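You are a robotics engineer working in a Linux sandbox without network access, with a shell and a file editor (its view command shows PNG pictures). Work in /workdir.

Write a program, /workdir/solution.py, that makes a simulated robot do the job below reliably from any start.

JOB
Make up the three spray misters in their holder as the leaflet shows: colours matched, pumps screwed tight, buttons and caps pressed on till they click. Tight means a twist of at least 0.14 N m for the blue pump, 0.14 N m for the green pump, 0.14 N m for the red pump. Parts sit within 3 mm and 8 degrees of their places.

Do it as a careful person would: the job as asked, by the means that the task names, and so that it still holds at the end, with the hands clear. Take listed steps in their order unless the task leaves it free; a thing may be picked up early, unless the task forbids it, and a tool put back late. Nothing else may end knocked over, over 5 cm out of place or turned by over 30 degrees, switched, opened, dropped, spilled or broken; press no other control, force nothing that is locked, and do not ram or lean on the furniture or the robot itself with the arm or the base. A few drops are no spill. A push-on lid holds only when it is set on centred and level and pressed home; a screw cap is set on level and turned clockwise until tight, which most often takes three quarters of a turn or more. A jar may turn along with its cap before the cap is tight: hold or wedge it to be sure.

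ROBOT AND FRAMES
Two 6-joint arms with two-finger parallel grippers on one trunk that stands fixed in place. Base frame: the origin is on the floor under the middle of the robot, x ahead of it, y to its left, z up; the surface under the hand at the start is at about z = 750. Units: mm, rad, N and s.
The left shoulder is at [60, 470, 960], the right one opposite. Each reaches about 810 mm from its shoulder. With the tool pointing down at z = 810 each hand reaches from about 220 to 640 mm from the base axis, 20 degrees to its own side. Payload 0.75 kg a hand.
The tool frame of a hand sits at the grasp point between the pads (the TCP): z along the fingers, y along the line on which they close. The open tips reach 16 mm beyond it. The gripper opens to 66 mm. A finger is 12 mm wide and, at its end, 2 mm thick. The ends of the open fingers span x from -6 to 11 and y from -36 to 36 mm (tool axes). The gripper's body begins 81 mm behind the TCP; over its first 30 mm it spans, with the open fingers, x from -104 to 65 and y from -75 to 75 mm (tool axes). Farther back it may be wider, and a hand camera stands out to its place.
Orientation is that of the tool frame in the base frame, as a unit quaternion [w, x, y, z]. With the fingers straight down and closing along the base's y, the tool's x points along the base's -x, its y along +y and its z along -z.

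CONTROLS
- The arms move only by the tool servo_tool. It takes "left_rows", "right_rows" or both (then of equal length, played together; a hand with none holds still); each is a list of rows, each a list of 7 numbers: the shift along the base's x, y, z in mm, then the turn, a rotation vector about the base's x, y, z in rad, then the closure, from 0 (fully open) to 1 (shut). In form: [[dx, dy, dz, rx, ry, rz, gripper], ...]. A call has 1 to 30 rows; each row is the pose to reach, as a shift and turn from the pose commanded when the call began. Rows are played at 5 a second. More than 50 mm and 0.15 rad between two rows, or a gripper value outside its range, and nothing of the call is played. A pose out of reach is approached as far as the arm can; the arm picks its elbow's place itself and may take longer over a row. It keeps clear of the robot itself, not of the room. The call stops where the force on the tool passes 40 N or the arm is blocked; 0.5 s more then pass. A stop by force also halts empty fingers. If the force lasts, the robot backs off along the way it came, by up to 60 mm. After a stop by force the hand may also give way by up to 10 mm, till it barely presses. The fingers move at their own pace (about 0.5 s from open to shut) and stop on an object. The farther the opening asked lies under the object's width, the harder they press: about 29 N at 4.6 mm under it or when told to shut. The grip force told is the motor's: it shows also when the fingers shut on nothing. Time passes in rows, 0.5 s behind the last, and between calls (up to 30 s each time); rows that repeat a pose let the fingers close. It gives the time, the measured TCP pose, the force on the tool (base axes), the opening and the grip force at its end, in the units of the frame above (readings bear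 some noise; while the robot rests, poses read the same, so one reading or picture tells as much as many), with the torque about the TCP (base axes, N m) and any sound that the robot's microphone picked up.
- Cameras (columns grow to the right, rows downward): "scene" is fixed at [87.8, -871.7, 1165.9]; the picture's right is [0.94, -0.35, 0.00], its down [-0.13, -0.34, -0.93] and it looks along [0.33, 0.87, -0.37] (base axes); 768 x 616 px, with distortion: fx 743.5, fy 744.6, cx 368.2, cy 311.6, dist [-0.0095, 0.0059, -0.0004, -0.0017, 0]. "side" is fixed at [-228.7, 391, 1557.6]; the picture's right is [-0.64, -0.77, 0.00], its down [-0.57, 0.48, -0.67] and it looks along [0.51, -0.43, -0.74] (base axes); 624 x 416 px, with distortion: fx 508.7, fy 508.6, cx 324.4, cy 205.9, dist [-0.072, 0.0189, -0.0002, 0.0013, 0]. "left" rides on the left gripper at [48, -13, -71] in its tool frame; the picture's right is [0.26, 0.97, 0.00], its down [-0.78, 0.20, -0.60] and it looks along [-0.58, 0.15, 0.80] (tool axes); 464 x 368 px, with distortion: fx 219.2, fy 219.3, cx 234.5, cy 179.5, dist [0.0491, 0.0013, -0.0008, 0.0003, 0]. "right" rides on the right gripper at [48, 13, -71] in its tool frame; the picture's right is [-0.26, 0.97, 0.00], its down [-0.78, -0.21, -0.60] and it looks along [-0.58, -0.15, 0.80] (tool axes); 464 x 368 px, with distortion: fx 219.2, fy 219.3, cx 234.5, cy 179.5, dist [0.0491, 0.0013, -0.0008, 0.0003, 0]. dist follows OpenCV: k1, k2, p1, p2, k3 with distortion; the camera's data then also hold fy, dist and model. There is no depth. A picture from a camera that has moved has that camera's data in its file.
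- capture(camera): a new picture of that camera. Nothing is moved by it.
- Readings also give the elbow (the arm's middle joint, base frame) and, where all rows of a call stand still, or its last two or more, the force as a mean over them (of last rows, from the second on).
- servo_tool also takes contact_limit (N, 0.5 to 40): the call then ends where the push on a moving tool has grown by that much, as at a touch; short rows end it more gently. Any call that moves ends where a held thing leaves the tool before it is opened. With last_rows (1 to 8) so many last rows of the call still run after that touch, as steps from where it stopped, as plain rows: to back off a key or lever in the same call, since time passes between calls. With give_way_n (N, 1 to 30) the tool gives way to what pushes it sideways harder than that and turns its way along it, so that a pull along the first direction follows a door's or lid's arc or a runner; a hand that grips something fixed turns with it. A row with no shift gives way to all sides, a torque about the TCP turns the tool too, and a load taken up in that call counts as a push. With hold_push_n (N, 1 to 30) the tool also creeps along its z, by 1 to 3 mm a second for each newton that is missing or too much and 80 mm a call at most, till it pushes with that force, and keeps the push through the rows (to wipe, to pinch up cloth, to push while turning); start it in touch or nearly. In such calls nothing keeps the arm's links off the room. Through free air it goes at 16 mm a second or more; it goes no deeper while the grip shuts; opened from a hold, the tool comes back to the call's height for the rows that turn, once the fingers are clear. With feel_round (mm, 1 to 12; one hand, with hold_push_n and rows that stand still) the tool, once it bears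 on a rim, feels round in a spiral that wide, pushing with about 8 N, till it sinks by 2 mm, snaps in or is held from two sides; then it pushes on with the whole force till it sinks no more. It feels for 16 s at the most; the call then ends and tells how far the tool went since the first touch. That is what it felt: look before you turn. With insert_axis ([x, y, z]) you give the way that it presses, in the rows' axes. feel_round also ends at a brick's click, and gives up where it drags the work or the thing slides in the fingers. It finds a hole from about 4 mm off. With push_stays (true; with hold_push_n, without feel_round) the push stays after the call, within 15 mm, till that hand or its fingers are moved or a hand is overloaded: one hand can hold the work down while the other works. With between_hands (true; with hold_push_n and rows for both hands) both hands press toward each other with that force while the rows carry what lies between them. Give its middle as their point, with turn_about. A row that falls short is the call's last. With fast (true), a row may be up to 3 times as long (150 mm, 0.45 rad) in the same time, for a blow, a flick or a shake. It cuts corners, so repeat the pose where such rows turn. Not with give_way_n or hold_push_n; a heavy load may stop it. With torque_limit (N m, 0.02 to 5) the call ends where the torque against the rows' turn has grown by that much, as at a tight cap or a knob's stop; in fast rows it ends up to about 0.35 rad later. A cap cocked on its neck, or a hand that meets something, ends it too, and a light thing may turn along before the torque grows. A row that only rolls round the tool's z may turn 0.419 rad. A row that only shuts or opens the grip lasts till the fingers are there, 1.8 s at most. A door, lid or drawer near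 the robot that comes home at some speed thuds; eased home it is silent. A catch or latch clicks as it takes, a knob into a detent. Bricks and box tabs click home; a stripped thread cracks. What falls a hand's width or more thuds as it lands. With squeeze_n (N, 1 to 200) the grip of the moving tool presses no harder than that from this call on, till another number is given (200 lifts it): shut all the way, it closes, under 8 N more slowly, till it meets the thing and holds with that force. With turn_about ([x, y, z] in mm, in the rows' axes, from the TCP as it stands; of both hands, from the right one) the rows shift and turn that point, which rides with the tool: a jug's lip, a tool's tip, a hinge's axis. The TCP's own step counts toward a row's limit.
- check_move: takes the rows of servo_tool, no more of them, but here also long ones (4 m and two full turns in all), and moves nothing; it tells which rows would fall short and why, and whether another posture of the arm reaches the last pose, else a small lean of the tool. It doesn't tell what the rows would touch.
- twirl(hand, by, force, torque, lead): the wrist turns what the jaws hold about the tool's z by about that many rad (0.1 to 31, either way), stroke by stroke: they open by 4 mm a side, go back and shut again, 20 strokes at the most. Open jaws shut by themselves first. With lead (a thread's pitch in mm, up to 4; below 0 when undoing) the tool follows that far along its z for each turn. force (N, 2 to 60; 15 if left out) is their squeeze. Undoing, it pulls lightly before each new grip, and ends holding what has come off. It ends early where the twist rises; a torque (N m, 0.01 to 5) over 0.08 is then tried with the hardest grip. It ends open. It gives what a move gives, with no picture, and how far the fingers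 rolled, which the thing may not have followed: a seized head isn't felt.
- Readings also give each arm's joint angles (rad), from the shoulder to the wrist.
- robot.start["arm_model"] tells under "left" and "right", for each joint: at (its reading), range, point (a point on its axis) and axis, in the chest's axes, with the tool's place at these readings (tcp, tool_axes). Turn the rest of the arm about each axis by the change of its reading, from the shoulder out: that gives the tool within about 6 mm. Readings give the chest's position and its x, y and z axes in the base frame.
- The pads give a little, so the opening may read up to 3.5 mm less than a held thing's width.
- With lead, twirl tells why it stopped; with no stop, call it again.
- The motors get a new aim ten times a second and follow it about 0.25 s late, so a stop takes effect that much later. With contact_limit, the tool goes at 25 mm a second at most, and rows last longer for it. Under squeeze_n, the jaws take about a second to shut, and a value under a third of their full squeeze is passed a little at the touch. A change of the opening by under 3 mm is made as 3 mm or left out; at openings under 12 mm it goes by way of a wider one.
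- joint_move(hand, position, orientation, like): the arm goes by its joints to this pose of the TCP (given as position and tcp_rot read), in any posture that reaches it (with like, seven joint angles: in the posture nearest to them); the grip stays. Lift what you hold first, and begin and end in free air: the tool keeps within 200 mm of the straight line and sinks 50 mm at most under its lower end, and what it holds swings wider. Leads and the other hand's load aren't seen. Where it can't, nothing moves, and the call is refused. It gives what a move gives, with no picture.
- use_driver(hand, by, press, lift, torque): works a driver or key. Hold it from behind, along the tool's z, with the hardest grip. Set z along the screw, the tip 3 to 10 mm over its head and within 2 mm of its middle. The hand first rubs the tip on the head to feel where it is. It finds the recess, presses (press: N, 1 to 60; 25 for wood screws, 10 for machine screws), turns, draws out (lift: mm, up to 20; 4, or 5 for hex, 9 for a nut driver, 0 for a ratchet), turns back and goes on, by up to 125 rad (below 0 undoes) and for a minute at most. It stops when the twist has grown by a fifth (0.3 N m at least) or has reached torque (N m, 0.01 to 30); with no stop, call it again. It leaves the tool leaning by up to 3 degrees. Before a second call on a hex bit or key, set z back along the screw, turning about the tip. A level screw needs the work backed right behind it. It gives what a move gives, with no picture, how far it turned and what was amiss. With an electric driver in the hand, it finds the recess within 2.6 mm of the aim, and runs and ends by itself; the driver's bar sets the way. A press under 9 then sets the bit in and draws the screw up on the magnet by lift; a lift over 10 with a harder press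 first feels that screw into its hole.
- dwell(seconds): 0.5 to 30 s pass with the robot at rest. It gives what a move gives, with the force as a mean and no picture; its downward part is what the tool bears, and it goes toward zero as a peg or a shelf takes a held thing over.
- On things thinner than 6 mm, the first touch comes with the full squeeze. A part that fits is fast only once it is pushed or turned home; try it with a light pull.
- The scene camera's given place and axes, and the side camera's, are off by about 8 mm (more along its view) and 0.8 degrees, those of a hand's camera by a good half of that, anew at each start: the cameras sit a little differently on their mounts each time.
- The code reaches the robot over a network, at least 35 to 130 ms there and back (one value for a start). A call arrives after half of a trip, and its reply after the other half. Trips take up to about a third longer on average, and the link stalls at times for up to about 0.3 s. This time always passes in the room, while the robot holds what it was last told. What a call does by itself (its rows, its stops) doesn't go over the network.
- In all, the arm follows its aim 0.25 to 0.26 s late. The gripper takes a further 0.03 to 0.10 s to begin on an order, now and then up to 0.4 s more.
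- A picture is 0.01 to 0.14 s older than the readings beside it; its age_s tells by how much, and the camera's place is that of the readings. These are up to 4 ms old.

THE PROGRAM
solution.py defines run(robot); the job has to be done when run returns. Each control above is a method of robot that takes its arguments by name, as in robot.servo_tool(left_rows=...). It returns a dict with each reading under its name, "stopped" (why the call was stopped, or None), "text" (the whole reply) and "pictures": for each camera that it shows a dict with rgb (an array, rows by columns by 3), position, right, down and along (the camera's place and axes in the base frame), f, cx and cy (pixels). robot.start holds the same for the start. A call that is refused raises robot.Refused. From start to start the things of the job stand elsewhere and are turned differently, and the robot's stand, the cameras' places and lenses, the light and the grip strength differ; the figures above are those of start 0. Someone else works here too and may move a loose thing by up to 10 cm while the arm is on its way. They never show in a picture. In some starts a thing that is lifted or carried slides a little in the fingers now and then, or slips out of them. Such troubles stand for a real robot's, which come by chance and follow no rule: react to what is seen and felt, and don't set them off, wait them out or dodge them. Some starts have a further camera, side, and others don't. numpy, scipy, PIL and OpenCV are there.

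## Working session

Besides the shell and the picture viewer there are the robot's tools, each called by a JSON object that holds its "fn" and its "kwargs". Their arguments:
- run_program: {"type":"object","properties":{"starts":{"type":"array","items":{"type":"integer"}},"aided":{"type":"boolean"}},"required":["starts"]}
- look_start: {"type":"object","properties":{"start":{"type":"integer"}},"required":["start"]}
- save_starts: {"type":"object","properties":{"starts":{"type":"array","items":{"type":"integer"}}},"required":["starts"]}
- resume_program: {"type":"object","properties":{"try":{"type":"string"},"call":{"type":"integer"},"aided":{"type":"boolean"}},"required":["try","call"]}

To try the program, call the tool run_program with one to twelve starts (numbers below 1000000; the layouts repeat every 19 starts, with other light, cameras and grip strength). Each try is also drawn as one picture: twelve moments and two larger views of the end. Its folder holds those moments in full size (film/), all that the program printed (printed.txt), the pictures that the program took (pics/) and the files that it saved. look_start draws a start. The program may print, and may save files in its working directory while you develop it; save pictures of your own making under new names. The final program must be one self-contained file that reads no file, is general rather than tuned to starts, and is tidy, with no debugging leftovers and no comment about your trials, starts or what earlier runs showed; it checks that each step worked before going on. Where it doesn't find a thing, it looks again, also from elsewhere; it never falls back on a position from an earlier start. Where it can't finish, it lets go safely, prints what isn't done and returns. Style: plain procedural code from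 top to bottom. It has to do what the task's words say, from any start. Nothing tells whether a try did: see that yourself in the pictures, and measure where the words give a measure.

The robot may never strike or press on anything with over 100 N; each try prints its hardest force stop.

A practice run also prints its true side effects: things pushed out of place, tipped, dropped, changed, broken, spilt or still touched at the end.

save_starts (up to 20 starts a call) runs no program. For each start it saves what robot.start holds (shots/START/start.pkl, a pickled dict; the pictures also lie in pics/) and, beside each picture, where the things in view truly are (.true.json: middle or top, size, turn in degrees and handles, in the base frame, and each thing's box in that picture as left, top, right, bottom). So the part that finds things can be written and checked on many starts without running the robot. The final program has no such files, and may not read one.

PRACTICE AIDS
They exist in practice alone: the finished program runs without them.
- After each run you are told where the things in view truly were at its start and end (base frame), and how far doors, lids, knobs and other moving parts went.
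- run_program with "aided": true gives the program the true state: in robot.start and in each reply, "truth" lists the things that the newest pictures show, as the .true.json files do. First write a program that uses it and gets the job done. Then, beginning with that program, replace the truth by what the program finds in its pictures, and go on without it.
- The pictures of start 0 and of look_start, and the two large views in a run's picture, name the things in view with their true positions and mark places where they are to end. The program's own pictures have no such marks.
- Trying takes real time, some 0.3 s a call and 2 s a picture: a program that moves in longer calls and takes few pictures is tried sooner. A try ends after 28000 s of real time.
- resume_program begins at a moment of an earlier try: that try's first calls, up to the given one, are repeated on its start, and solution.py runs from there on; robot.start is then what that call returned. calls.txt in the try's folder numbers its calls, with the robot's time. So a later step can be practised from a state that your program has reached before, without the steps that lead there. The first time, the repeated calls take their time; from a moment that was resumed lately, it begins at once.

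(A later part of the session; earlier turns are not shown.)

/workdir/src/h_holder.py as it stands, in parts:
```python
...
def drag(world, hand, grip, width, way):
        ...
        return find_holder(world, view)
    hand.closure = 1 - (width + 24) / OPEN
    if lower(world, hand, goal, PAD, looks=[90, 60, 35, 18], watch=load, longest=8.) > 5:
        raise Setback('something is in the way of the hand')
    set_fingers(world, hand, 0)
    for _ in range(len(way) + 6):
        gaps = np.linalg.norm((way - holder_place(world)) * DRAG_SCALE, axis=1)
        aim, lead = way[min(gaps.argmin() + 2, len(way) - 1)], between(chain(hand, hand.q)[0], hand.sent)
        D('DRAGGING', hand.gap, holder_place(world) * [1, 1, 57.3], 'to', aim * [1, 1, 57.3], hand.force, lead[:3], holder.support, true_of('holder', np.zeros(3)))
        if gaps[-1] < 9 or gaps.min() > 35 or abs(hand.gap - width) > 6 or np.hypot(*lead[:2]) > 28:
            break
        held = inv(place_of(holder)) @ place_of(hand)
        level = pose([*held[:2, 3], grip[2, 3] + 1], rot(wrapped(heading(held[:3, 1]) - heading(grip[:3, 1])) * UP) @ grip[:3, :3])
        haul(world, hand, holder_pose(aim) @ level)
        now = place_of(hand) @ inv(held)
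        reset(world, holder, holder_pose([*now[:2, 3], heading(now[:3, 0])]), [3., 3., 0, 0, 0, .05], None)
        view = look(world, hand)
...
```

View /workdir/v/a.png

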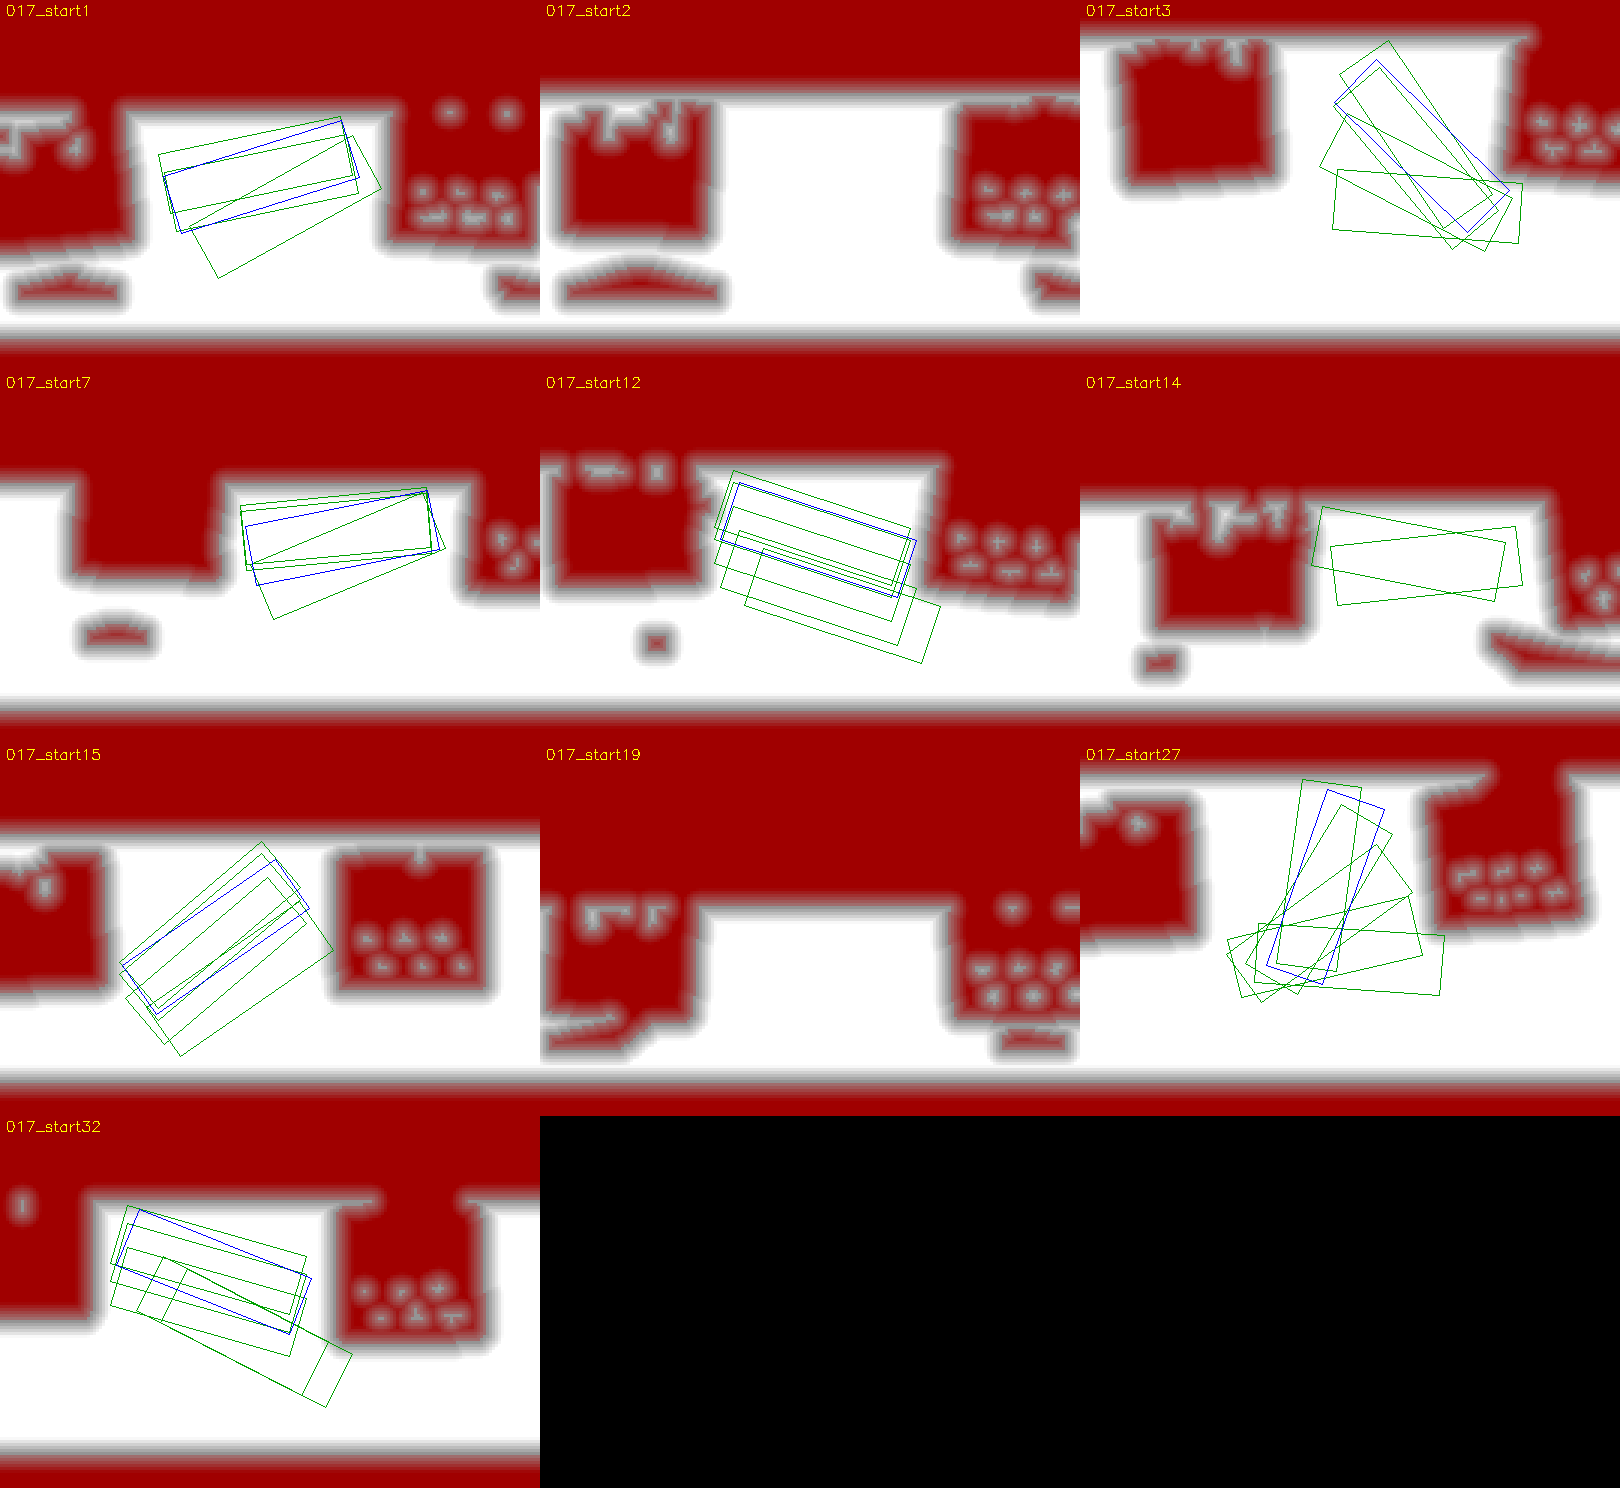

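{"fn": "run_program", "kwargs": {"starts": [20,21,22,24,25,26,31,33,34,38,46,51], "aided": true}}

```text
start 20: the program ran to its end; ended at 1348 s after 1035 calls; force stops 0; side effects: none; picture: runs/019_start20/film.png
truly, at the start (base frame, mm): bottle holder middle [434.0, 24.0, 767.0], turned 102.0 degrees; blue bottle middle [463.0, 282.0, 814.0], turned -77.0 degrees; blue neck ring middle [357.0, 349.0, 758.0], turned -85.0 degrees; dip tube middle [490.0, -260.0, 818.0], turned -92.0 degrees; green bottle middle [449.0, 434.0, 814.0], turned -91.0 degrees; green neck ring middle [363.0, 279.0, 758.0], turned -85.0 degrees; dip tube middle [488.0, -320.0, 818.0], turned -92.0 degrees; red bottle middle [456.0, 358.0, 814.0], turned -82.0 degrees; red neck ring middle [350.0, 418.0, 758.0], turned -85.0 degrees; dip tube middle [486.0, -380.0, 818.0], turned -92.0 degrees; blue pump middle [435.0, -248.0, 772.0], turned -92.0 degrees; spray button middle [387.0, -247.0, 761.0], turned -92.0 degrees; dust cap middle [343.0, -267.0, 769.0], turned -92.0 degrees; green pump middle [430.0, -388.0, 772.0], turned -92.0 degrees; spray button middle [385.0, -307.0, 761.0], turned -92.0 degrees; dust cap middle [340.0, -327.0, 769.0], turned -92.0 degrees
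truly, at the end (base frame, mm): bottle holder middle [399.0, 26.0, 767.0], turned 105.0 degrees; blue bottle middle [420.0, -72.0, 822.0], turned -77.0 degrees; blue neck ring middle [420.0, -72.0, 860.0], turned -122.0 degrees; dip tube middle [369.0, 123.0, 827.0], turned -51.0 degrees; green bottle middle [393.0, 25.0, 822.0], turned -75.0 degrees; green neck ring middle [393.0, 25.0, 860.0], turned -102.0 degrees; dip tube middle [394.0, 25.0, 827.0], turned -35.0 degrees; red bottle middle [369.0, 123.0, 822.0], turned -75.0 degrees; red neck ring middle [369.0, 122.0, 860.0], turned -113.0 degrees; dip tube middle [420.0, -72.0, 827.0], turned -56.0 degrees; blue pump middle [435.0, -248.0, 772.0], turned -92.0 degrees; spray button middle [387.0, -247.0, 761.0], turned -92.0 degrees; dust cap middle [342.0, -267.0, 769.0], turned -92.0 degrees; green pump middle [430.0, -388.0, 772.0], turned -92.0 degrees; spray button middle [385.0, -307.0, 761.0], turned -92.0 degrees; dust cap middle [340.0, -327.0, 769.0], turned -92.0 degrees
red pump: it is not to be seen on its seat
red pump: it is not where it was
red pump: it is not to be found
red pump: it is not where it was
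red pump: it is not to be found
red pump: it is not to be found
red pump: it is not to be found
gave up at the red pump
Not done: red pump, green pump, blue pump, red button, green button, blue button, red cap, green cap, blue cap
calls 1035 real 1852

start 21: the program ran to its end; ended at 1440 s after 1251 calls; force stops 0; side effects: none; picture: runs/019_start21/film.png
truly, at the start (base frame, mm): bottle holder middle [419.0, -28.0, 767.0], turned 124.0 degrees; blue bottle middle [473.0, 212.0, 814.0], turned -84.0 degrees; blue neck ring middle [375.0, 292.0, 758.0], turned -92.0 degrees; dip tube middle [495.0, -301.0, 818.0], turned -93.0 degrees; green bottle middle [478.0, 364.0, 814.0], turned -98.0 degrees; green neck ring middle [373.0, 222.0, 758.0], turned -92.0 degrees; dip tube middle [492.0, -361.0, 818.0], turned -93.0 degrees; red bottle middle [475.0, 288.0, 814.0], turned -89.0 degrees; red neck ring middle [378.0, 362.0, 758.0], turned -92.0 degrees; dip tube middle [489.0, -421.0, 818.0], turned -93.0 degrees; blue pump middle [440.0, -288.0, 772.0], turned -93.0 degrees; spray button middle [392.0, -286.0, 761.0], turned -93.0 degrees; dust cap middle [347.0, -306.0, 769.0], turned -93.0 degrees; green pump middle [434.0, -428.0, 772.0], turned -93.0 degrees; spray button middle [390.0, -346.0, 761.0], turned -93.0 degrees; dust cap middle [345.0, -366.0, 769.0], turned -93.0 degrees
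truly, at the end (base frame, mm): bottle holder middle [419.0, -28.0, 767.0], turned 124.0 degrees; blue bottle middle [471.0, -114.0, 822.0], turned -57.0 degrees; blue neck ring middle [471.0, -115.0, 860.0], turned -136.0 degrees; dip tube middle [358.0, 51.0, 827.0], turned -71.0 degrees; green bottle middle [415.0, -31.0, 822.0], turned -57.0 degrees; green neck ring middle [415.0, -31.0, 860.0], turned -102.0 degrees; dip tube middle [415.0, -31.0, 827.0], turned -75.0 degrees; red bottle middle [358.0, 51.0, 822.0], turned -56.0 degrees; red neck ring middle [358.0, 50.0, 860.0], turned -123.0 degrees; dip tube middle [471.0, -114.0, 827.0], turned -66.0 degrees; blue pump middle [471.0, -114.0, 886.0], turned -40.0 degrees; spray button middle [471.0, -114.0, 905.0], turned -81.0 degrees; dust cap middle [358.0, 51.0, 902.0], turned -62.0 degrees; green pump middle [415.0, -31.0, 886.0], turned -41.0 degrees; spray button middle [358.0, 51.0, 905.0], turned -80.0 degrees; dust cap middle [471.0, -114.0, 902.0], turned -74.0 degrees
The three misters are made up.
calls 1251 real 2253

start 22: the program ran to its end; ended at 156 s after 125 calls; force stops 0; side effects: none; picture: runs/019_start22/film.png
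truly, at the start (base frame, mm): bottle holder middle [486.0, -103.0, 767.0], turned 35.0 degrees; blue bottle middle [567.0, 187.0, 814.0], turned -77.0 degrees; blue neck ring middle [461.0, 255.0, 758.0], turned -85.0 degrees; dip tube middle [603.0, -323.0, 818.0], turned -94.0 degrees; green bottle middle [555.0, 338.0, 814.0], turned -91.0 degrees; green neck ring middle [467.0, 185.0, 758.0], turned -85.0 degrees; dip tube middle [599.0, -382.0, 818.0], turned -94.0 degrees; red bottle middle [561.0, 263.0, 814.0], turned -82.0 degrees; red neck ring middle [455.0, 324.0, 758.0], turned -85.0 degrees; dip tube middle [595.0, -442.0, 818.0], turned -94.0 degrees; blue pump middle [549.0, -309.0, 772.0], turned -94.0 degrees; spray button middle [501.0, -305.0, 761.0], turned -94.0 degrees; dust cap middle [456.0, -324.0, 769.0], turned -94.0 degrees; green pump middle [539.0, -448.0, 772.0], turned -94.0 degrees; spray button middle [497.0, -365.0, 761.0], turned -94.0 degrees; dust cap middle [451.0, -384.0, 769.0], turned -94.0 degrees
truly, at the end (base frame, mm): bottle holder middle [467.0, -84.0, 767.0], turned 54.0 degrees; blue bottle middle [567.0, 187.0, 814.0], turned -77.0 degrees; blue neck ring middle [461.0, 255.0, 758.0], turned -85.0 degrees; dip tube middle [603.0, -323.0, 818.0], turned -94.0 degrees; green bottle middle [555.0, 338.0, 814.0], turned -91.0 degrees; green neck ring middle [467.0, 185.0, 758.0], turned -85.0 degrees; dip tube middle [599.0, -382.0, 818.0], turned -94.0 degrees; red bottle middle [561.0, 263.0, 814.0], turned -82.0 degrees; red neck ring middle [455.0, 324.0, 758.0], turned -85.0 degrees; dip tube middle [595.0, -442.0, 818.0], turned -94.0 degrees; blue pump middle [549.0, -309.0, 772.0], turned -94.0 degrees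; spray button middle [501.0, -305.0, 761.0], turned -94.0 degrees; dust cap middle [456.0, -324.0, 769.0], turned -94.0 degrees; green pump middle [539.0, -448.0, 772.0], turned -94.0 degrees; spray button middle [497.0, -365.0, 761.0], turned -94.0 degrees; dust cap middle [451.0, -384.0, 769.0], turned -94.0 degrees
holder: it has been moved
blue bottle: it is out of reach
blue bottle: it is out of reach
blue bottle: it is out of reach
blue bottle: it is out of reach
blue bottle: it is out of reach
blue bottle: it is out of reach
blue bottle: it is out of reach
gave up at the blue bottle
Not done: red bottle, green bottle, blue bottle, red ring, green ring, blue ring, red tube, green tube, blue tube, red pump, green pump, blue pump, red button, green button, blue button, red cap, green cap, blue cap
calls 125 real 156

start 24: the program ran to its end; ended at 1554 s after 1298 calls; force stops 1, the hardest at 40 N; side effects: none; picture: runs/019_start24/film.png
truly, at the start (base frame, mm): bottle holder middle [336.0, -64.0, 767.0], turned -128.0 degrees; blue bottle middle [424.0, 176.0, 814.0], turned -84.0 degrees; blue neck ring middle [326.0, 255.0, 758.0], turned -92.0 degrees; dip tube middle [432.0, -377.0, 818.0], turned -87.0 degrees; green bottle middle [428.0, 328.0, 814.0], turned -98.0 degrees; green neck ring middle [324.0, 185.0, 758.0], turned -92.0 degrees; dip tube middle [435.0, -437.0, 818.0], turned -87.0 degrees; red bottle middle [426.0, 252.0, 814.0], turned -89.0 degrees; red neck ring middle [328.0, 325.0, 758.0], turned -92.0 degrees; dip tube middle [438.0, -497.0, 818.0], turned -87.0 degrees; blue pump middle [377.0, -370.0, 772.0], turned -87.0 degrees; spray button middle [329.0, -372.0, 761.0], turned -87.0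 degrees; dust cap middle [286.0, -396.0, 769.0], turned -87.0 degrees; green pump middle [383.0, -510.0, 772.0], turned -87.0 degrees; spray button middle [332.0, -432.0, 761.0], turned -87.0 degrees; dust cap middle [289.0, -456.0, 769.0], turned -87.0 degrees
truly, at the end (base frame, mm): bottle holder middle [317.0, -57.0, 767.0], turned -123.0 degrees; blue bottle middle [375.0, 25.0, 822.0], turned -123.0 degrees; blue neck ring middle [375.0, 25.0, 860.0], turned -110.0 degrees; dip tube middle [375.0, 25.0, 827.0], turned -61.0 degrees; green bottle middle [321.0, -59.0, 822.0], turned -124.0 degrees; green neck ring middle [322.0, -59.0, 860.0], turned -109.0 degrees; dip tube middle [321.0, -59.0, 827.0], turned -35.0 degrees; red bottle middle [267.0, -144.0, 822.0], turned -123.0 degrees; red neck ring middle [267.0, -144.0, 860.0], turned -130.0 degrees; dip tube middle [267.0, -144.0, 827.0], turned -35.0 degrees; blue pump middle [375.0, 25.0, 886.0], turned -52.0 degrees; spray button middle [321.0, -59.0, 905.0], turned -39.0 degrees; dust cap middle [267.0, -144.0, 902.0], turned -46.0 degrees; green pump middle [321.0, -59.0, 886.0], turned -44.0 degrees; spray button middle [375.0, 25.0, 905.0], turned -37.0 degrees; dust cap middle [375.0, 25.0, 902.0], turned -30.0 degrees
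blue button: stopped in row 1 (right hand): the force on the tool passed its limit at 40 N (the readings are from after the stop); the commanded pose is now the measured one
The three misters are made up.
calls 1298 real 2424

start 25: the program ran to its end; ended at 1626 s after 1383 calls; force stops 0; side effects: none; picture: runs/019_start25/film.png
truly, at the start (base frame, mm): bottle holder middle [396.0, -73.0, 767.0], turned -102.0 degrees; blue bottle middle [472.0, 177.0, 814.0], turned -85.0 degrees; blue neck ring middle [376.0, 257.0, 758.0], turned -93.0 degrees; dip tube middle [483.0, -372.0, 818.0], turned -95.0 degrees; green bottle middle [480.0, 328.0, 814.0], turned -99.0 degrees; green neck ring middle [373.0, 188.0, 758.0], turned -93.0 degrees; dip tube middle [477.0, -431.0, 818.0], turned -95.0 degrees; red bottle middle [476.0, 252.0, 814.0], turned -90.0 degrees; red neck ring middle [380.0, 327.0, 758.0], turned -93.0 degrees; dip tube middle [472.0, -491.0, 818.0], turned -95.0 degrees; blue pump middle [429.0, -357.0, 772.0], turned -95.0 degrees; spray button middle [381.0, -353.0, 761.0], turned -95.0 degrees; dust cap middle [335.0, -371.0, 769.0], turned -95.0 degrees; green pump middle [416.0, -496.0, 772.0], turned -95.0 degrees; spray button middle [376.0, -412.0, 761.0], turned -95.0 degrees; dust cap middle [330.0, -430.0, 769.0], turned -95.0 degrees
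truly, at the end (base frame, mm): bottle holder middle [377.0, -73.0, 767.0], turned -97.0 degrees; blue bottle middle [394.0, 25.0, 822.0], turned -98.0 degrees; blue neck ring middle [394.0, 25.0, 860.0], turned -110.0 degrees; dip tube middle [370.0, -173.0, 827.0], turned -77.0 degrees; green bottle middle [382.0, -74.0, 822.0], turned -97.0 degrees; green neck ring middle [382.0, -74.0, 860.0], turned -116.0 degrees; dip tube middle [394.0, 25.0, 827.0], turned -53.0 degrees; red bottle middle [370.0, -173.0, 822.0], turned -98.0 degrees; red neck ring middle [370.0, -173.0, 860.0], turned -142.0 degrees; dip tube middle [382.0, -74.0, 827.0], turned -42.0 degrees; blue pump middle [394.0, 25.0, 886.0], turned -50.0 degrees; spray button middle [394.0, 25.0, 905.0], turned -55.0 degrees; dust cap middle [382.0, -74.0, 902.0], turned -64.0 degrees; green pump middle [382.0, -74.0, 886.0], turned -33.0 degrees; spray button middle [382.0, -74.0, 905.0], turned -53.0 degrees; dust cap middle [394.0, 25.0, 902.0], turned -53.0 degrees
The three misters are made up.
calls 1383 real 2533

start 26: the program ran to its end; ended at 1928 s after 1629 calls; force stops 0; side effects: none; picture: runs/019_start26/film.png
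truly, at the start (base frame, mm): bottle holder middle [454.0, -107.0, 767.0], turned -84.0 degrees; blue bottle middle [524.0, 126.0, 814.0], turned -84.0 degrees; blue neck ring middle [427.0, 206.0, 758.0], turned -92.0 degrees; dip tube middle [532.0, -390.0, 818.0], turned -93.0 degrees; green bottle middle [530.0, 278.0, 814.0], turned -98.0 degrees; green neck ring middle [424.0, 136.0, 758.0], turned -92.0 degrees; dip tube middle [529.0, -450.0, 818.0], turned -93.0 degrees; red bottle middle [527.0, 202.0, 814.0], turned -89.0 degrees; red neck ring middle [430.0, 276.0, 758.0], turned -92.0 degrees; dip tube middle [525.0, -510.0, 818.0], turned -93.0 degrees; blue pump middle [478.0, -377.0, 772.0], turned -93.0 degrees; spray button middle [430.0, -374.0, 761.0], turned -93.0 degrees; dust cap middle [385.0, -394.0, 769.0], turned -93.0 degrees; green pump middle [470.0, -517.0, 772.0], turned -93.0 degrees; spray button middle [427.0, -434.0, 761.0], turned -93.0 degrees; dust cap middle [381.0, -453.0, 769.0], turned -93.0 degrees
truly, at the end (base frame, mm): bottle holder middle [429.0, -110.0, 767.0], turned -79.0 degrees; blue bottle middle [415.0, -11.0, 822.0], turned -79.0 degrees; blue neck ring middle [414.0, -11.0, 860.0], turned -125.0 degrees; dip tube middle [414.0, -11.0, 827.0], turned -58.0 degrees; green bottle middle [434.0, -110.0, 822.0], turned -79.0 degrees; green neck ring middle [433.0, -110.0, 860.0], turned -138.0 degrees; dip tube middle [433.0, -111.0, 827.0], turned -62.0 degrees; red bottle middle [452.0, -207.0, 822.0], turned -79.0 degrees; red neck ring middle [452.0, -208.0, 860.0], turned -165.0 degrees; dip tube middle [452.0, -208.0, 827.0], turned -67.0 degrees; blue pump middle [415.0, -11.0, 886.0], turned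 -40.0 degrees; spray button middle [415.0, -11.0, 905.0], turned -60.0 degrees; dust cap middle [415.0, -11.0, 902.0], turned -76.0 degrees; green pump middle [434.0, -110.0, 886.0], turned -46.0 degrees; spray button middle [434.0, -110.0, 905.0], turned -53.0 degrees; dust cap middle [452.0, -207.0, 902.0], turned -69.0 degrees
green bottle: it does not go onto its seat
green bottle: its seat is out of reach with this grip
The three misters are made up.
calls 1629 real 3113

start 31: the program ran to its end; ended at 1631 s after 1412 calls; force stops 0; side effects: none; picture: runs/019_start31/film.png
truly, at the start (base frame, mm): bottle holder middle [457.0, -7.0, 767.0], turned 72.0 degrees; blue bottle middle [522.0, 227.0, 814.0], turned -80.0 degrees; blue neck ring middle [419.0, 299.0, 758.0], turned -88.0 degrees; dip tube middle [543.0, -276.0, 818.0], turned -97.0 degrees; green bottle middle [516.0, 379.0, 814.0], turned -94.0 degrees; green neck ring middle [421.0, 229.0, 758.0], turned -88.0 degrees; dip tube middle [536.0, -336.0, 818.0], turned -97.0 degrees; red bottle middle [519.0, 303.0, 814.0], turned -85.0 degrees; red neck ring middle [416.0, 369.0, 758.0], turned -88.0 degrees; dip tube middle [529.0, -396.0, 818.0], turned -97.0 degrees; blue pump middle [490.0, -260.0, 772.0], turned -97.0 degrees; spray button middle [442.0, -255.0, 761.0], turned -97.0 degrees; dust cap middle [396.0, -271.0, 769.0], turned -97.0 degrees; green pump middle [473.0, -399.0, 772.0], turned -97.0 degrees; spray button middle [435.0, -314.0, 761.0], turned -97.0 degrees; dust cap middle [389.0, -331.0, 769.0], turned -97.0 degrees
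truly, at the end (base frame, mm): bottle holder middle [373.0, -29.0, 767.0], turned 68.0 degrees; blue bottle middle [329.0, -120.0, 822.0], turned -112.0 degrees; blue neck ring middle [329.0, -121.0, 860.0], turned -129.0 degrees; dip tube middle [402.0, 73.0, 830.0], turned -54.0 degrees; green bottle middle [382.0, -4.0, 820.0], turned -107.0 degrees; green neck ring middle [395.0, 22.0, 845.0], turned -97.0 degrees; dip tube middle [329.0, -120.0, 827.0], turned -54.0 degrees; red bottle middle [403.0, 72.0, 825.0], turned -113.0 degrees; red neck ring middle [400.0, 78.0, 863.0], turned -134.0 degrees; dip tube middle [384.0, 0.0, 823.0], turned -46.0 degrees; blue pump middle [329.0, -120.0, 886.0], turned -49.0 degrees; spray button middle [398.0, 82.0, 907.0], turned -79.0 degrees; dust cap middle [399.0, 82.0, 904.0], turned -72.0 degrees; green pump middle [404.0, 38.0, 863.0], turned -42.0 degrees; spray button middle [411.0, 51.0, 875.0], turned -34.0 degrees; dust cap middle [410.0, 49.0, 873.0], turned -53.0 degrees
The three misters are made up.
calls 1412 real 2646

start 33: the program ran to its end; ended at 908 s after 838 calls; force stops 0; side effects: none; picture: runs/019_start33/film.png
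truly, at the start (base frame, mm): bottle holder middle [409.0, -101.0, 767.0], turned -101.0 degrees; blue bottle middle [446.0, 120.0, 814.0], turned -82.0 degrees; blue neck ring middle [347.0, 196.0, 758.0], turned -90.0 degrees; dip tube middle [472.0, -390.0, 818.0], turned -84.0 degrees; green bottle middle [447.0, 272.0, 814.0], turned -96.0 degrees; green neck ring middle [346.0, 126.0, 758.0], turned -90.0 degrees; dip tube middle [479.0, -450.0, 818.0], turned -84.0 degrees; red bottle middle [447.0, 196.0, 814.0], turned -87.0 degrees; red neck ring middle [347.0, 266.0, 758.0], turned -90.0 degrees; dip tube middle [485.0, -510.0, 818.0], turned -84.0 degrees; blue pump middle [416.0, -387.0, 772.0], turned -84.0 degrees; spray button middle [369.0, -392.0, 761.0], turned -84.0 degrees; dust cap middle [327.0, -418.0, 769.0], turned -84.0 degrees; green pump middle [432.0, -526.0, 772.0], turned -84.0 degrees; spray button middle [375.0, -451.0, 761.0], turned -84.0 degrees; dust cap middle [334.0, -478.0, 769.0], turned -84.0 degrees
truly, at the end (base frame, mm): bottle holder middle [403.0, -107.0, 767.0], turned -101.0 degrees; blue bottle middle [426.0, -10.0, 822.0], turned -101.0 degrees; blue neck ring middle [427.0, -10.0, 860.0], turned -99.0 degrees; dip tube middle [427.0, -10.0, 827.0], turned -45.0 degrees; green bottle middle [408.0, -108.0, 822.0], turned -101.0 degrees; green neck ring middle [408.0, -107.0, 860.0], turned -98.0 degrees; dip tube middle [408.0, -108.0, 827.0], turned -36.0 degrees; red bottle middle [390.0, -207.0, 822.0], turned -100.0 degrees; red neck ring middle [390.0, -206.0, 860.0], turned -120.0 degrees; dip tube middle [389.0, -207.0, 827.0], turned -38.0 degrees; blue pump middle [426.0, -10.0, 892.0], turned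 -43.0 degrees; spray button middle [368.0, -392.0, 761.0], turned -84.0 degrees; dust cap middle [327.0, -418.0, 769.0], turned -84.0 degrees; green pump middle [431.0, -526.0, 772.0], turned -84.0 degrees; spray button middle [375.0, -451.0, 761.0], turned -84.0 degrees; dust cap middle [334.0, -478.0, 769.0], turned -84.0 degrees
holder: the arm has fallen short
red ring: it is not where it was
blue pump: no hand reaches it upright
blue pump: no hand reaches it upright
blue pump: no hand reaches it upright
blue pump: no hand reaches it upright
blue pump: no hand reaches it upright
blue pump: no hand reaches it upright
blue pump: no hand reaches it upright
gave up at the blue pump
Not done: red pump, green pump, blue pump, red button, green button, blue button, red cap, green cap, blue cap
calls 838 real 1296

start 34: the program ran to its end; ended at 1027 s after 889 calls; force stops 0; side effects: none; picture: runs/019_start34/film.png
truly, at the start (base frame, mm): bottle holder middle [407.0, 94.0, 767.0], turned 131.0 degrees; blue bottle middle [464.0, 316.0, 814.0], turned -80.0 degrees; blue neck ring middle [361.0, 388.0, 758.0], turned -88.0 degrees; dip tube middle [486.0, -174.0, 818.0], turned -89.0 degrees; green bottle middle [458.0, 468.0, 814.0], turned -94.0 degrees; green neck ring middle [364.0, 318.0, 758.0], turned -88.0 degrees; dip tube middle [488.0, -234.0, 818.0], turned -89.0 degrees; red bottle middle [461.0, 392.0, 814.0], turned -85.0 degrees; red neck ring middle [358.0, 458.0, 758.0], turned -88.0 degrees; dip tube middle [489.0, -294.0, 818.0], turned -89.0 degrees; blue pump middle [431.0, -166.0, 772.0], turned -89.0 degrees; spray button middle [383.0, -166.0, 761.0], turned -89.0 degrees; dust cap middle [340.0, -189.0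, 769.0], turned -89.0 degrees; green pump middle [434.0, -306.0, 772.0], turned -89.0 degrees; spray button middle [384.0, -226.0, 761.0], turned -89.0 degrees; dust cap middle [341.0, -249.0, 769.0], turned -89.0 degrees
truly, at the end (base frame, mm): bottle holder middle [341.0, 81.0, 767.0], turned 134.0 degrees; blue bottle middle [407.0, 6.0, 822.0], turned -47.0 degrees; blue neck ring middle [407.0, 6.0, 860.0], turned -119.0 degrees; dip tube middle [269.0, 150.0, 827.0], turned -80.0 degrees; green bottle middle [338.0, 77.0, 822.0], turned 133.0 degrees; green neck ring middle [337.0, 77.0, 860.0], turned -118.0 degrees; dip tube middle [337.0, 77.0, 827.0], turned -79.0 degrees; red bottle middle [269.0, 150.0, 822.0], turned -49.0 degrees; red neck ring middle [269.0, 150.0, 860.0], turned -146.0 degrees; dip tube middle [407.0, 6.0, 827.0], turned -65.0 degrees; blue pump middle [407.0, 6.0, 892.0], turned -51.0 degrees; spray button middle [383.0, -167.0, 761.0], turned -89.0 degrees; dust cap middle [339.0, -189.0, 769.0], turned -89.0 degrees; green pump middle [338.0, 77.0, 886.0], turned -49.0 degrees; spray button middle [384.0, -227.0, 761.0], turned -89.0 degrees; dust cap middle [340.0, -249.0, 769.0], turned -89.0 degrees
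blue pump: no hand reaches it upright
blue pump: no hand reaches it upright
blue pump: no hand reaches it upright
blue pump: no hand reaches it upright
blue pump: no hand reaches it upright
blue pump: no hand reaches it upright
blue pump: no hand reaches it upright
gave up at the blue pump
Not done: blue pump, red button, green button, blue button, red cap, green cap, blue cap
calls 889 real 1537

start 38: the program ran to its end; ended at 1484 s after 1214 calls; force stops 0; side effects: none; picture: runs/019_start38/film.png
truly, at the start (base frame, mm): bottle holder middle [334.0, -25.0, 767.0], turned -71.0 degrees; blue bottle middle [417.0, 226.0, 814.0], turned -85.0 degrees; blue neck ring middle [322.0, 308.0, 758.0], turned -93.0 degrees; dip tube middle [437.0, -297.0, 818.0], turned -89.0 degrees; green bottle middle [426.0, 378.0, 814.0], turned -99.0 degrees; green neck ring middle [318.0, 238.0, 758.0], turned -93.0 degrees; dip tube middle [439.0, -357.0, 818.0], turned -89.0 degrees; red bottle middle [422.0, 302.0, 814.0], turned -90.0 degrees; red neck ring middle [326.0, 378.0, 758.0], turned -93.0 degrees; dip tube middle [440.0, -417.0, 818.0], turned -89.0 degrees; blue pump middle [382.0, -289.0, 772.0], turned -89.0 degrees; spray button middle [334.0, -290.0, 761.0], turned -89.0 degrees; dust cap middle [290.0, -313.0, 769.0], turned -89.0 degrees; green pump middle [385.0, -428.0, 772.0], turned -89.0 degrees; spray button middle [335.0, -350.0, 761.0], turned -89.0 degrees; dust cap middle [292.0, -373.0, 769.0], turned -89.0 degrees
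truly, at the end (base frame, mm): bottle holder middle [334.0, -25.0, 767.0], turned -71.0 degrees; blue bottle middle [306.0, 71.0, 822.0], turned -71.0 degrees; blue neck ring middle [306.0, 71.0, 860.0], turned -124.0 degrees; dip tube middle [306.0, 71.0, 827.0], turned -55.0 degrees; green bottle middle [339.0, -23.0, 822.0], turned -72.0 degrees; green neck ring middle [339.0, -24.0, 860.0], turned -108.0 degrees; dip tube middle [339.0, -23.0, 827.0], turned -50.0 degrees; red bottle middle [372.0, -118.0, 822.0], turned 107.0 degrees; red neck ring middle [372.0, -118.0, 860.0], turned -145.0 degrees; dip tube middle [372.0, -118.0, 827.0], turned -55.0 degrees; blue pump middle [306.0, 71.0, 886.0], turned -38.0 degrees; spray button middle [372.0, -118.0, 905.0], turned -69.0 degrees; dust cap middle [306.0, 71.0, 902.0], turned -60.0 degrees; green pump middle [339.0, -23.0, 886.0], turned -38.0 degrees; spray button middle [339.0, -23.0, 905.0], turned -26.0 degrees; dust cap middle [339.0, -23.0, 902.0], turned -49.0 degrees
The three misters are made up.
calls 1214 real 2319

start 46: the program ran to its end; ended at 594 s after 545 calls; force stops 0; side effects: none; picture: runs/019_start46/film.png
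truly, at the start (base frame, mm): bottle holder middle [489.0, 45.0, 767.0], turned -8.0 degrees; blue bottle middle [549.0, 298.0, 814.0], turned -80.0 degrees; blue neck ring middle [446.0, 370.0, 758.0], turned -88.0 degrees; dip tube middle [585.0, -195.0, 818.0], turned -86.0 degrees; green bottle middle [543.0, 450.0, 814.0], turned -94.0 degrees; green neck ring middle [449.0, 300.0, 758.0], turned -88.0 degrees; dip tube middle [589.0, -255.0, 818.0], turned -86.0 degrees; red bottle middle [546.0, 374.0, 814.0], turned -85.0 degrees; red neck ring middle [444.0, 440.0, 758.0], turned -88.0 degrees; dip tube middle [594.0, -315.0, 818.0], turned -86.0 degrees; blue pump middle [529.0, -190.0, 772.0], turned -86.0 degrees; spray button middle [481.0, -193.0, 761.0], turned -86.0 degrees; dust cap middle [439.0, -218.0, 769.0], turned -86.0 degrees; green pump middle [539.0, -329.0, 772.0], turned -86.0 degrees; spray button middle [486.0, -253.0, 761.0], turned -86.0 degrees; dust cap middle [443.0, -278.0, 769.0], turned -86.0 degrees
truly, at the end (base frame, mm): bottle holder middle [461.0, 64.0, 767.0], turned -16.0 degrees; blue bottle middle [367.0, 98.0, 822.0], turned 163.0 degrees; blue neck ring middle [368.0, 97.0, 860.0], turned -127.0 degrees; dip tube middle [585.0, -195.0, 818.0], turned -86.0 degrees; green bottle middle [462.0, 68.0, 822.0], turned 163.0 degrees; green neck ring middle [462.0, 68.0, 860.0], turned -114.0 degrees; dip tube middle [589.0, -255.0, 818.0], turned -86.0 degrees; red bottle middle [558.0, 41.0, 822.0], turned 164.0 degrees; red neck ring middle [559.0, 41.0, 860.0], turned -133.0 degrees; dip tube middle [594.0, -315.0, 818.0], turned -86.0 degrees; blue pump middle [529.0, -190.0, 772.0], turned -86.0 degrees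; spray button middle [481.0, -193.0, 761.0], turned -86.0 degrees; dust cap middle [439.0, -218.0, 769.0], turned -86.0 degrees; green pump middle [539.0, -329.0, 772.0], turned -86.0 degrees; spray button middle [486.0, -253.0, 761.0], turned -86.0 degrees; dust cap middle [443.0, -278.0, 769.0], turned -86.0 degrees
red tube: it is out of reach
red tube: it is out of reach
red tube: it is out of reach
red tube: it is out of reach
red tube: it is out of reach
red tube: it is out of reach
red tube: it is out of reach
gave up at the red tube
Not done: red tube, green tube, blue tube, red pump, green pump, blue pump, red button, green button, blue button, red cap, green cap, blue cap
calls 545 real 768

start 51: the program ran to its end; ended at 1793 s after 1518 calls; force stops 0; side effects: none; picture: runs/019_start51/film.png
truly, at the start (base frame, mm): bottle holder middle [474.0, 96.0, 767.0], turned -105.0 degrees; blue bottle middle [533.0, 335.0, 814.0], turned -82.0 degrees; blue neck ring middle [434.0, 412.0, 758.0], turned -90.0 degrees; dip tube middle [525.0, -174.0, 818.0], turned -88.0 degrees; green bottle middle [534.0, 487.0, 814.0], turned -96.0 degrees; green neck ring middle [433.0, 342.0, 758.0], turned -90.0 degrees; dip tube middle [527.0, -234.0, 818.0], turned -88.0 degrees; red bottle middle [534.0, 411.0, 814.0], turned -87.0 degrees; red neck ring middle [434.0, 482.0, 758.0], turned -90.0 degrees; dip tube middle [529.0, -294.0, 818.0], turned -88.0 degrees; blue pump middle [469.0, -166.0, 772.0], turned -88.0 degrees; spray button middle [421.0, -168.0, 761.0], turned -88.0 degrees; dust cap middle [378.0, -191.0, 769.0], turned -88.0 degrees; green pump middle [474.0, -306.0, 772.0], turned -88.0 degrees; spray button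 middle [423.0, -228.0, 761.0], turned -88.0 degrees; dust cap middle [380.0, -251.0, 769.0], turned -88.0 degrees
truly, at the end (base frame, mm): bottle holder middle [349.0, 28.0, 767.0], turned -125.0 degrees; blue bottle middle [409.0, 107.0, 822.0], turned -125.0 degrees; blue neck ring middle [409.0, 106.0, 860.0], turned -126.0 degrees; dip tube middle [297.0, -57.0, 827.0], turned -70.0 degrees; green bottle middle [353.0, 26.0, 822.0], turned -125.0 degrees; green neck ring middle [352.0, 27.0, 860.0], turned -132.0 degrees; dip tube middle [409.0, 106.0, 827.0], turned -68.0 degrees; red bottle middle [296.0, -57.0, 822.0], turned -125.0 degrees; red neck ring middle [297.0, -58.0, 860.0], turned -156.0 degrees; dip tube middle [353.0, 26.0, 827.0], turned -46.0 degrees; blue pump middle [409.0, 107.0, 886.0], turned -63.0 degrees; spray button middle [296.0, -57.0, 905.0], turned -70.0 degrees; dust cap middle [409.0, 107.0, 902.0], turned -91.0 degrees; green pump middle [353.0, 26.0, 886.0], turned -47.0 degrees; spray button middle [353.0, 26.0, 905.0], turned -51.0 degrees; dust cap middle [353.0, 26.0, 902.0], turned -72.0 degrees
holder: the arm has fallen short
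red bottle: the arm has fallen short
green ring: it is not where it was
green tube: the arm has fallen short
green tube: its seat is out of reach with this grip
red tube: stopped in row 3 (right hand): the held thing left the tool; the commanded pose is now the measured one
green pump: the arm has fallen short
blue button: it has been moved
blue button: the arm has fallen short
The three misters are made up.
calls 1518 real 3076
```

```bash
cd /workdir; for s in 22 33 34 46; do echo == $s; grep -e DRAG -e HOLDER -e TEXT -e "SETBACK holder" runs/019_start$s/log.txt | sed 's/, 767.0\]/]/; s/, \[750.0, 784.0\])//; s/DRAGGING//' | cut -c1-200 | head -34; done
```

```text
== 22
[22] DRAG right [ 490.7 -109.5   34.4] [ 370.7 -139.5   85.9] 13 13 [781.5   0. ] [ 3.  37.8 36. ]
[39]  25.2 [ 490.6 -109.4   34.4] to [ 470.7 -109.5   34.4] [-3.4 -3.3  3.3] [3.9 1.4 0.8] 0.8181818181818182 ([486.0, -103.0], 35.0, 0
[41]  25.2 [ 483.9 -113.9   34.7] to [ 460.7 -109.5   34.4] [14.  11.   0.4] [-8.6  6.3  3.8] 0.7886178861788617 ([480.0, -108.0], 36.0, 0
[43]  25.2 [ 467.2 -118.5   34.4] to [ 450.7 -109.5   40.1] [14.   8.1 -2.2] [-15.2  14.5   6.8] 0.7398373983739838 ([463.0, -113.0], 35.0, 0
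[45]  25.2 [ 453.2 -118.4   36.1] to [ 440.7 -109.5   45.8] [13.1  5.3 -3. ] [-20.   21.2  10.1] 0.7950819672131147 ([449.0, -113.0], 37.0, 0
[49] HOLDER [ 450.3 -116.4   36.5] ([446.0, -111.0], 37.0, 0
[49] DRAG right [ 450.3 -116.4   36.5] [ 370.3 -136.4   82.3] 9 9 [637.5   0. ] [ 3.  37.8 36. ]
[66]  25.2 [ 450.7 -115.8   36.3] to [ 430.3 -116.4   47.9] [2.4 2.2 8.5] [ 0.1  2.1 -1. ] 0.8342245989304813 ([446.0, -111.0], 37.0, 0
[68]  25.5 [ 439.1 -122.6   40.7] to [ 420.3 -116.4   53.7] [12.   9.6 -0.1] [-10.8   5.8   1.1] 0.746031746031746 ([434.0, -118.0], 42.0, 0
[74] HOLDER [ 420.2 -124.2   47.7] ([416.0, -120.0], 49.0, 0
[74] DRAG right [ 420.2 -124.2   47.7] [ 370.2 -134.2   82.1] 7 7 [489.3   0. ] [ 3.  37.8 36. ]
[83] SETBACK holder it has been moved
[85] DRAG right [ 419.7 -125.    47.7] [ 369.7 -135.    82.1] 7 7 [487.   0.] [ 3.  37.8 36. ]
[87] DRAG right [489.6 -89.3  47.6] [389.6 -69.3  99.1] 11 11 [762.5   0. ] [ 3.  37.8 36. ]
[103]  25.2 [489.9 -88.8  47.5] to [469.6 -79.3  59. ] [-5.8 -6.1  3.7] [2.1 3.8 1.2] 0.8186528497409327 ([485.0, -83.0], 48.0, 0
[105]  25.9 [484.  -90.6  49.7] to [469.6 -79.3  59. ] [13.4  9.9  1.4] [-14.5  11.5   2.7] 0.7007874015748031 ([479.0, -85.0], 50.0, 0
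[107]  27.4 [475.9 -89.9  52.7] to [459.6 -79.3  64.8] [11.4  4.9 -0.7] [-22.4  18.8   4.6] 0.7327586206896551 ([470.0, -85.0], 53.0, 0
[111] HOLDER [472.6 -88.9  53.2] ([467.0, -84.0], 54.0, 0
== 33
[22] DRAG right [ 413.2  -99.7 -100.8] [ 393.2 -129.7  -83.6] 4 4 [266.   20.8] [-3.  37.8 36. ]
[42]  25.0 [ 413.  -100.1 -100.8] to [ 403.2 -119.7  -89.3] [-3.6 -3.3  3.7] [-0.2  1.6 -2.5] 0.7132352941176471 ([409.0, -101.0], -101.0, 0
[46] TEXT servo_tool t: 67.7 right hand out of reach, approached as far as the arm can: row 1 (row 1: the arm can't take that pose from this posture; short by 0.0 mm and 0.087 rad)
[46] SETBACK holder the arm has fallen short
[48] DRAG right [ 406.4 -111.2  -93.5] [ 396.4 -131.2  -82. ] 3 3 [203.1  18.3] [-3.  37.8 36. ]
[50] DRAG right [ 407.  -107.8 -100. ] [ 397.  -127.8  -82.8] 4 4 [236.1  28.4] [-3.  37.8 36. ]
[67]  25.0 [ 407.1 -107.8 -100.1] to [ 407.  -117.8  -88.6] [-3.7 -3.8  3.1] [ 2.6  7.5 -1.9] 0.688 ([403.0, -107.0], -101.0, 0
[73] HOLDER [ 407.2 -107.8 -100. ] ([403.0, -107.0], -101.0, 0
== 34
[22] DRAG left [413.5  96.5 130.5] [323.5  46.5 124.8] 11 11 [450.6  23.6] [-3.  37.8 36. ]
[39]  25.2 [413.6  96.1 130.5] to [393.5  96.5 130.5] [-7.1  8.6  2.7] [ 3.  -6.3  1.1] 0.7668393782383419 ([407.0, 94.0], 131.0, 0
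[41]  25.2 [410.3  98.5 130.9] to [393.5  96.5 130.5] [ 12.7 -10.3   0.8] [-13.   -8.5   2.7] 0.765625 ([404.0, 96.0], 131.0, 0
[43]  25.2 [398.9 101.9 130.9] to [383.5  96.5 130.5] [11.7 -6.  -1.8] [-18.8 -12.9   4.3] 0.7538461538461538 ([393.0, 99.0], 131.0, 0
[45]  25.2 [387.9 102.5 131.2] to [363.5  96.5 130.5] [12.  -3.9 -1.3] [-23.7 -17.7   6. ] 0.7615384615384615 ([382.0, 100.0], 131.0, 0
[49] HOLDER [383.8  99.9 131.3] ([378.0, 98.0], 131.0, 0
[49] DRAG left [383.8  99.9 131.3] [323.8  49.9 125.5] 7 7 [389.3  25. ] [-3.  37.8 36. ]
[66]  25.2 [383.7 100.3 131.1] to [363.8  89.9 131.3] [-4.8  6.4  1.4] [ 3.2 -3.8  1.2] 0.772020725388601 ([378.0, 98.0], 131.0, 0
[68]  25.2 [383.6 100.6 131.2] to [363.8  89.9 131.3] [ 7.7 -0.8  6.1] [-16.3 -14.4   2.3] 0.75 ([378.0, 98.0], 131.0, 0
[70]  25.2 [379.4  99.8 132.1] to [363.8  89.9 131.3] [14.5 -0.7  2.1] [-32.4 -22.8   3.4] 0.751937984496124 ([373.0, 97.0], 132.0, 0
[74] HOLDER [371.8  94.9 132.9] ([366.0, 93.0], 132.0, 0
[74] DRAG left [371.8  94.9 132.9] [321.8  54.9 121.4] 6 6 [372.7  31. ] [-3.  37.8 36. ]
[93]  25.2 [371.5  95.2 132.9] to [351.8  84.9 132.9] [-0.3 -0.5  5. ] [-0.3 -4.2 -1. ] 0.7783505154639175 ([366.0, 93.0], 132.0, 0
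[95]  25.2 [371.4  95.5 132.9] to [351.8  84.9 132.9] [ 9.9 -1.6  3. ] [-19.7 -14.1   0.8] 0.7615384615384615 ([365.0, 93.0], 132.0, 0
[97]  25.2 [355.5  90.  135.1] to [331.8  64.9 121.4] [ 8.1  0.5 -0.1] [-25.1 -17.1   2.9] 0.7578125 ([350.0, 87.0], 135.0, 0
[101] HOLDER [351.9  86.9 135.2] ([346.0, 85.0], 134.0, 0
[101] DRAG left [351.9  86.9 135.2] [321.9  46.9 123.7] 5 5 [245.7  24.5] [-3.  37.8 36. ]
[119]  25.2 [351.9  87.3 135. ] to [331.9  66.9 129.4] [-0.9  1.7  6.8] [ 2.  -3.1 -0.4] 0.7628865979381443 ([346.0, 85.0], 134.0, 0
[121]  25.2 [352.   87.7 135.1] to [331.9  66.9 129.4] [-0.4 12.2  2.9] [-20.3 -20.6   0.3] 0.7538461538461538 ([346.0, 85.0], 134.0, 0
[125] HOLDER [349.8  85.2 134.8] ([344.0, 83.0], 134.0, 0
[125] DRAG left [349.8  85.2 134.8] [319.8  55.2 123.3] 4 4 [245.   29.2] [-3.  37.8 36. ]
[144]  25.2 [349.8  85.5 134.7] to [329.8  65.2 123.3] [ 1.  -1.   8.3] [ 0.5 -1.9 -1.8] 0.75 ([344.0, 83.0], 134.0, 0
[146]  25.2 [350.   85.8 134.7] to [329.8  65.2 123.3] [3.4 5.1 6. ] [-24.1 -16.7  -0.3] 0.7265625 ([344.0, 83.0], 134.0, 0
[150] HOLDER [346.9  83.5 134.5] ([341.0, 81.0], 134.0, 0
== 46
[22] DRAG left [497.9  47.5  -7.9] [357.9 -62.5 -93.8] 17 23 [663.1   2.4] [ 3.  37.8 36. ]
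[39]  25.1 [497.8  47.7  -7.8] to [477.9  47.5 -19.3] [-9.3  9.   0.4] [ 4.2 -3.3  2.4] 0.856 ([489.0, 45.0], -8.0, 0
[45] HOLDER [494.7  48.5  -8.4] ([488.0, 46.0], -9.0, 0
[45] DRAG left [494.7  48.5  -8.4] [354.7 -71.5 -94.3] 17 24 [655.4   0. ] [ 3.  37.8 36. ]
[62]  25.1 [494.8  48.5  -8.4] to [474.7  48.5 -19.8] [-7.7  5.7  3.5] [ 5.1 -2.1  1.4] 0.8360655737704918 ([488.0, 46.0], -9.0, 0
[68] HOLDER [493.2  50.   -9.2] ([487.0, 47.0], -9.0, 0
[68] DRAG left [493.2  50.   -9.2] [363.2 -60.  -95.2] 17 23 [651.4   5.9] [ 3.  37.8 36. ]
[87]  25.1 [493.2  49.6  -8.7] to [473.2  50.  -20.7] [-9.2  8.8  2. ] [ 3.7 -3.4  2.7] 0.8384615384615385 ([487.0, 47.0], -9.0, 0
[93] HOLDER [489.9  52.2  -9.6] ([485.0, 49.0], -10.0, 0
[93] DRAG left [489.9  52.2  -9.6] [359.9 -67.8 -95.6] 17 24 [641.5   1.1] [ 3.  37.8 36. ]
[111]  25.1 [489.7  52.2  -9.6] to [469.9  52.2 -21.1] [-6.4  7.3  1.6] [ 2.6 -2.1 -0.2] 0.8015873015873016 ([485.0, 49.0], -10.0, 0
[113]  25.7 [487.4  53.9 -10.3] to [469.9  52.2 -21.1] [10.2 -8.   0.6] [-7.7 -6.   1.7] 0.5714285714285714 ([483.0, 51.0], -11.0, 0
[119] HOLDER [480.1  57.7 -12.2] ([477.0, 55.0], -13.0, 0
[119] DRAG left [480.1  57.7 -12.2] [350.1 -62.3 -92.4] 17 22 [615.5   0. ] [ 3.  37.8 36. ]
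[136]  25.1 [480.3  57.7 -12.2] to [460.1  57.7 -23.6] [-7.8  6.6  0.8] [ 5.  -2.5  2. ] 0.796875 ([477.0, 55.0], -13.0, 0
[138]  25.7 [477.9  59.3 -12.7] to [460.1  57.7 -23.6] [ 12.9 -12.    0.2] [-6.5 -6.5  3.2] 0.6593406593406593 ([476.0, 56.0], -13.0, 0
[144] HOLDER [472.8  61.5 -13.9] ([470.0, 59.0], -14.0, 0
[144] DRAG left [472.8  61.5 -13.9] [352.8 -68.5 -94.1] 16 22 [596.2   0. ] [ 3.  37.8 36. ]
[164]  25.1 [472.9  61.6 -13.9] to [452.8  61.5 -25.3] [-2.3  1.6  4.1] [ 2.5 -3.6  0.5] 0.776 ([470.0, 59.0], -14.0, 0
[166]  25.7 [470.3  63.3 -14.7] to [452.8  61.5 -25.3] [11.4 -9.4 -0.5] [-8.6 -7.8  2.3] 0.6043956043956044 ([468.0, 60.0], -15.0, 0
[172] HOLDER [463.8  66.  -16.2] ([461.0, 64.0], -16.0, 0
```

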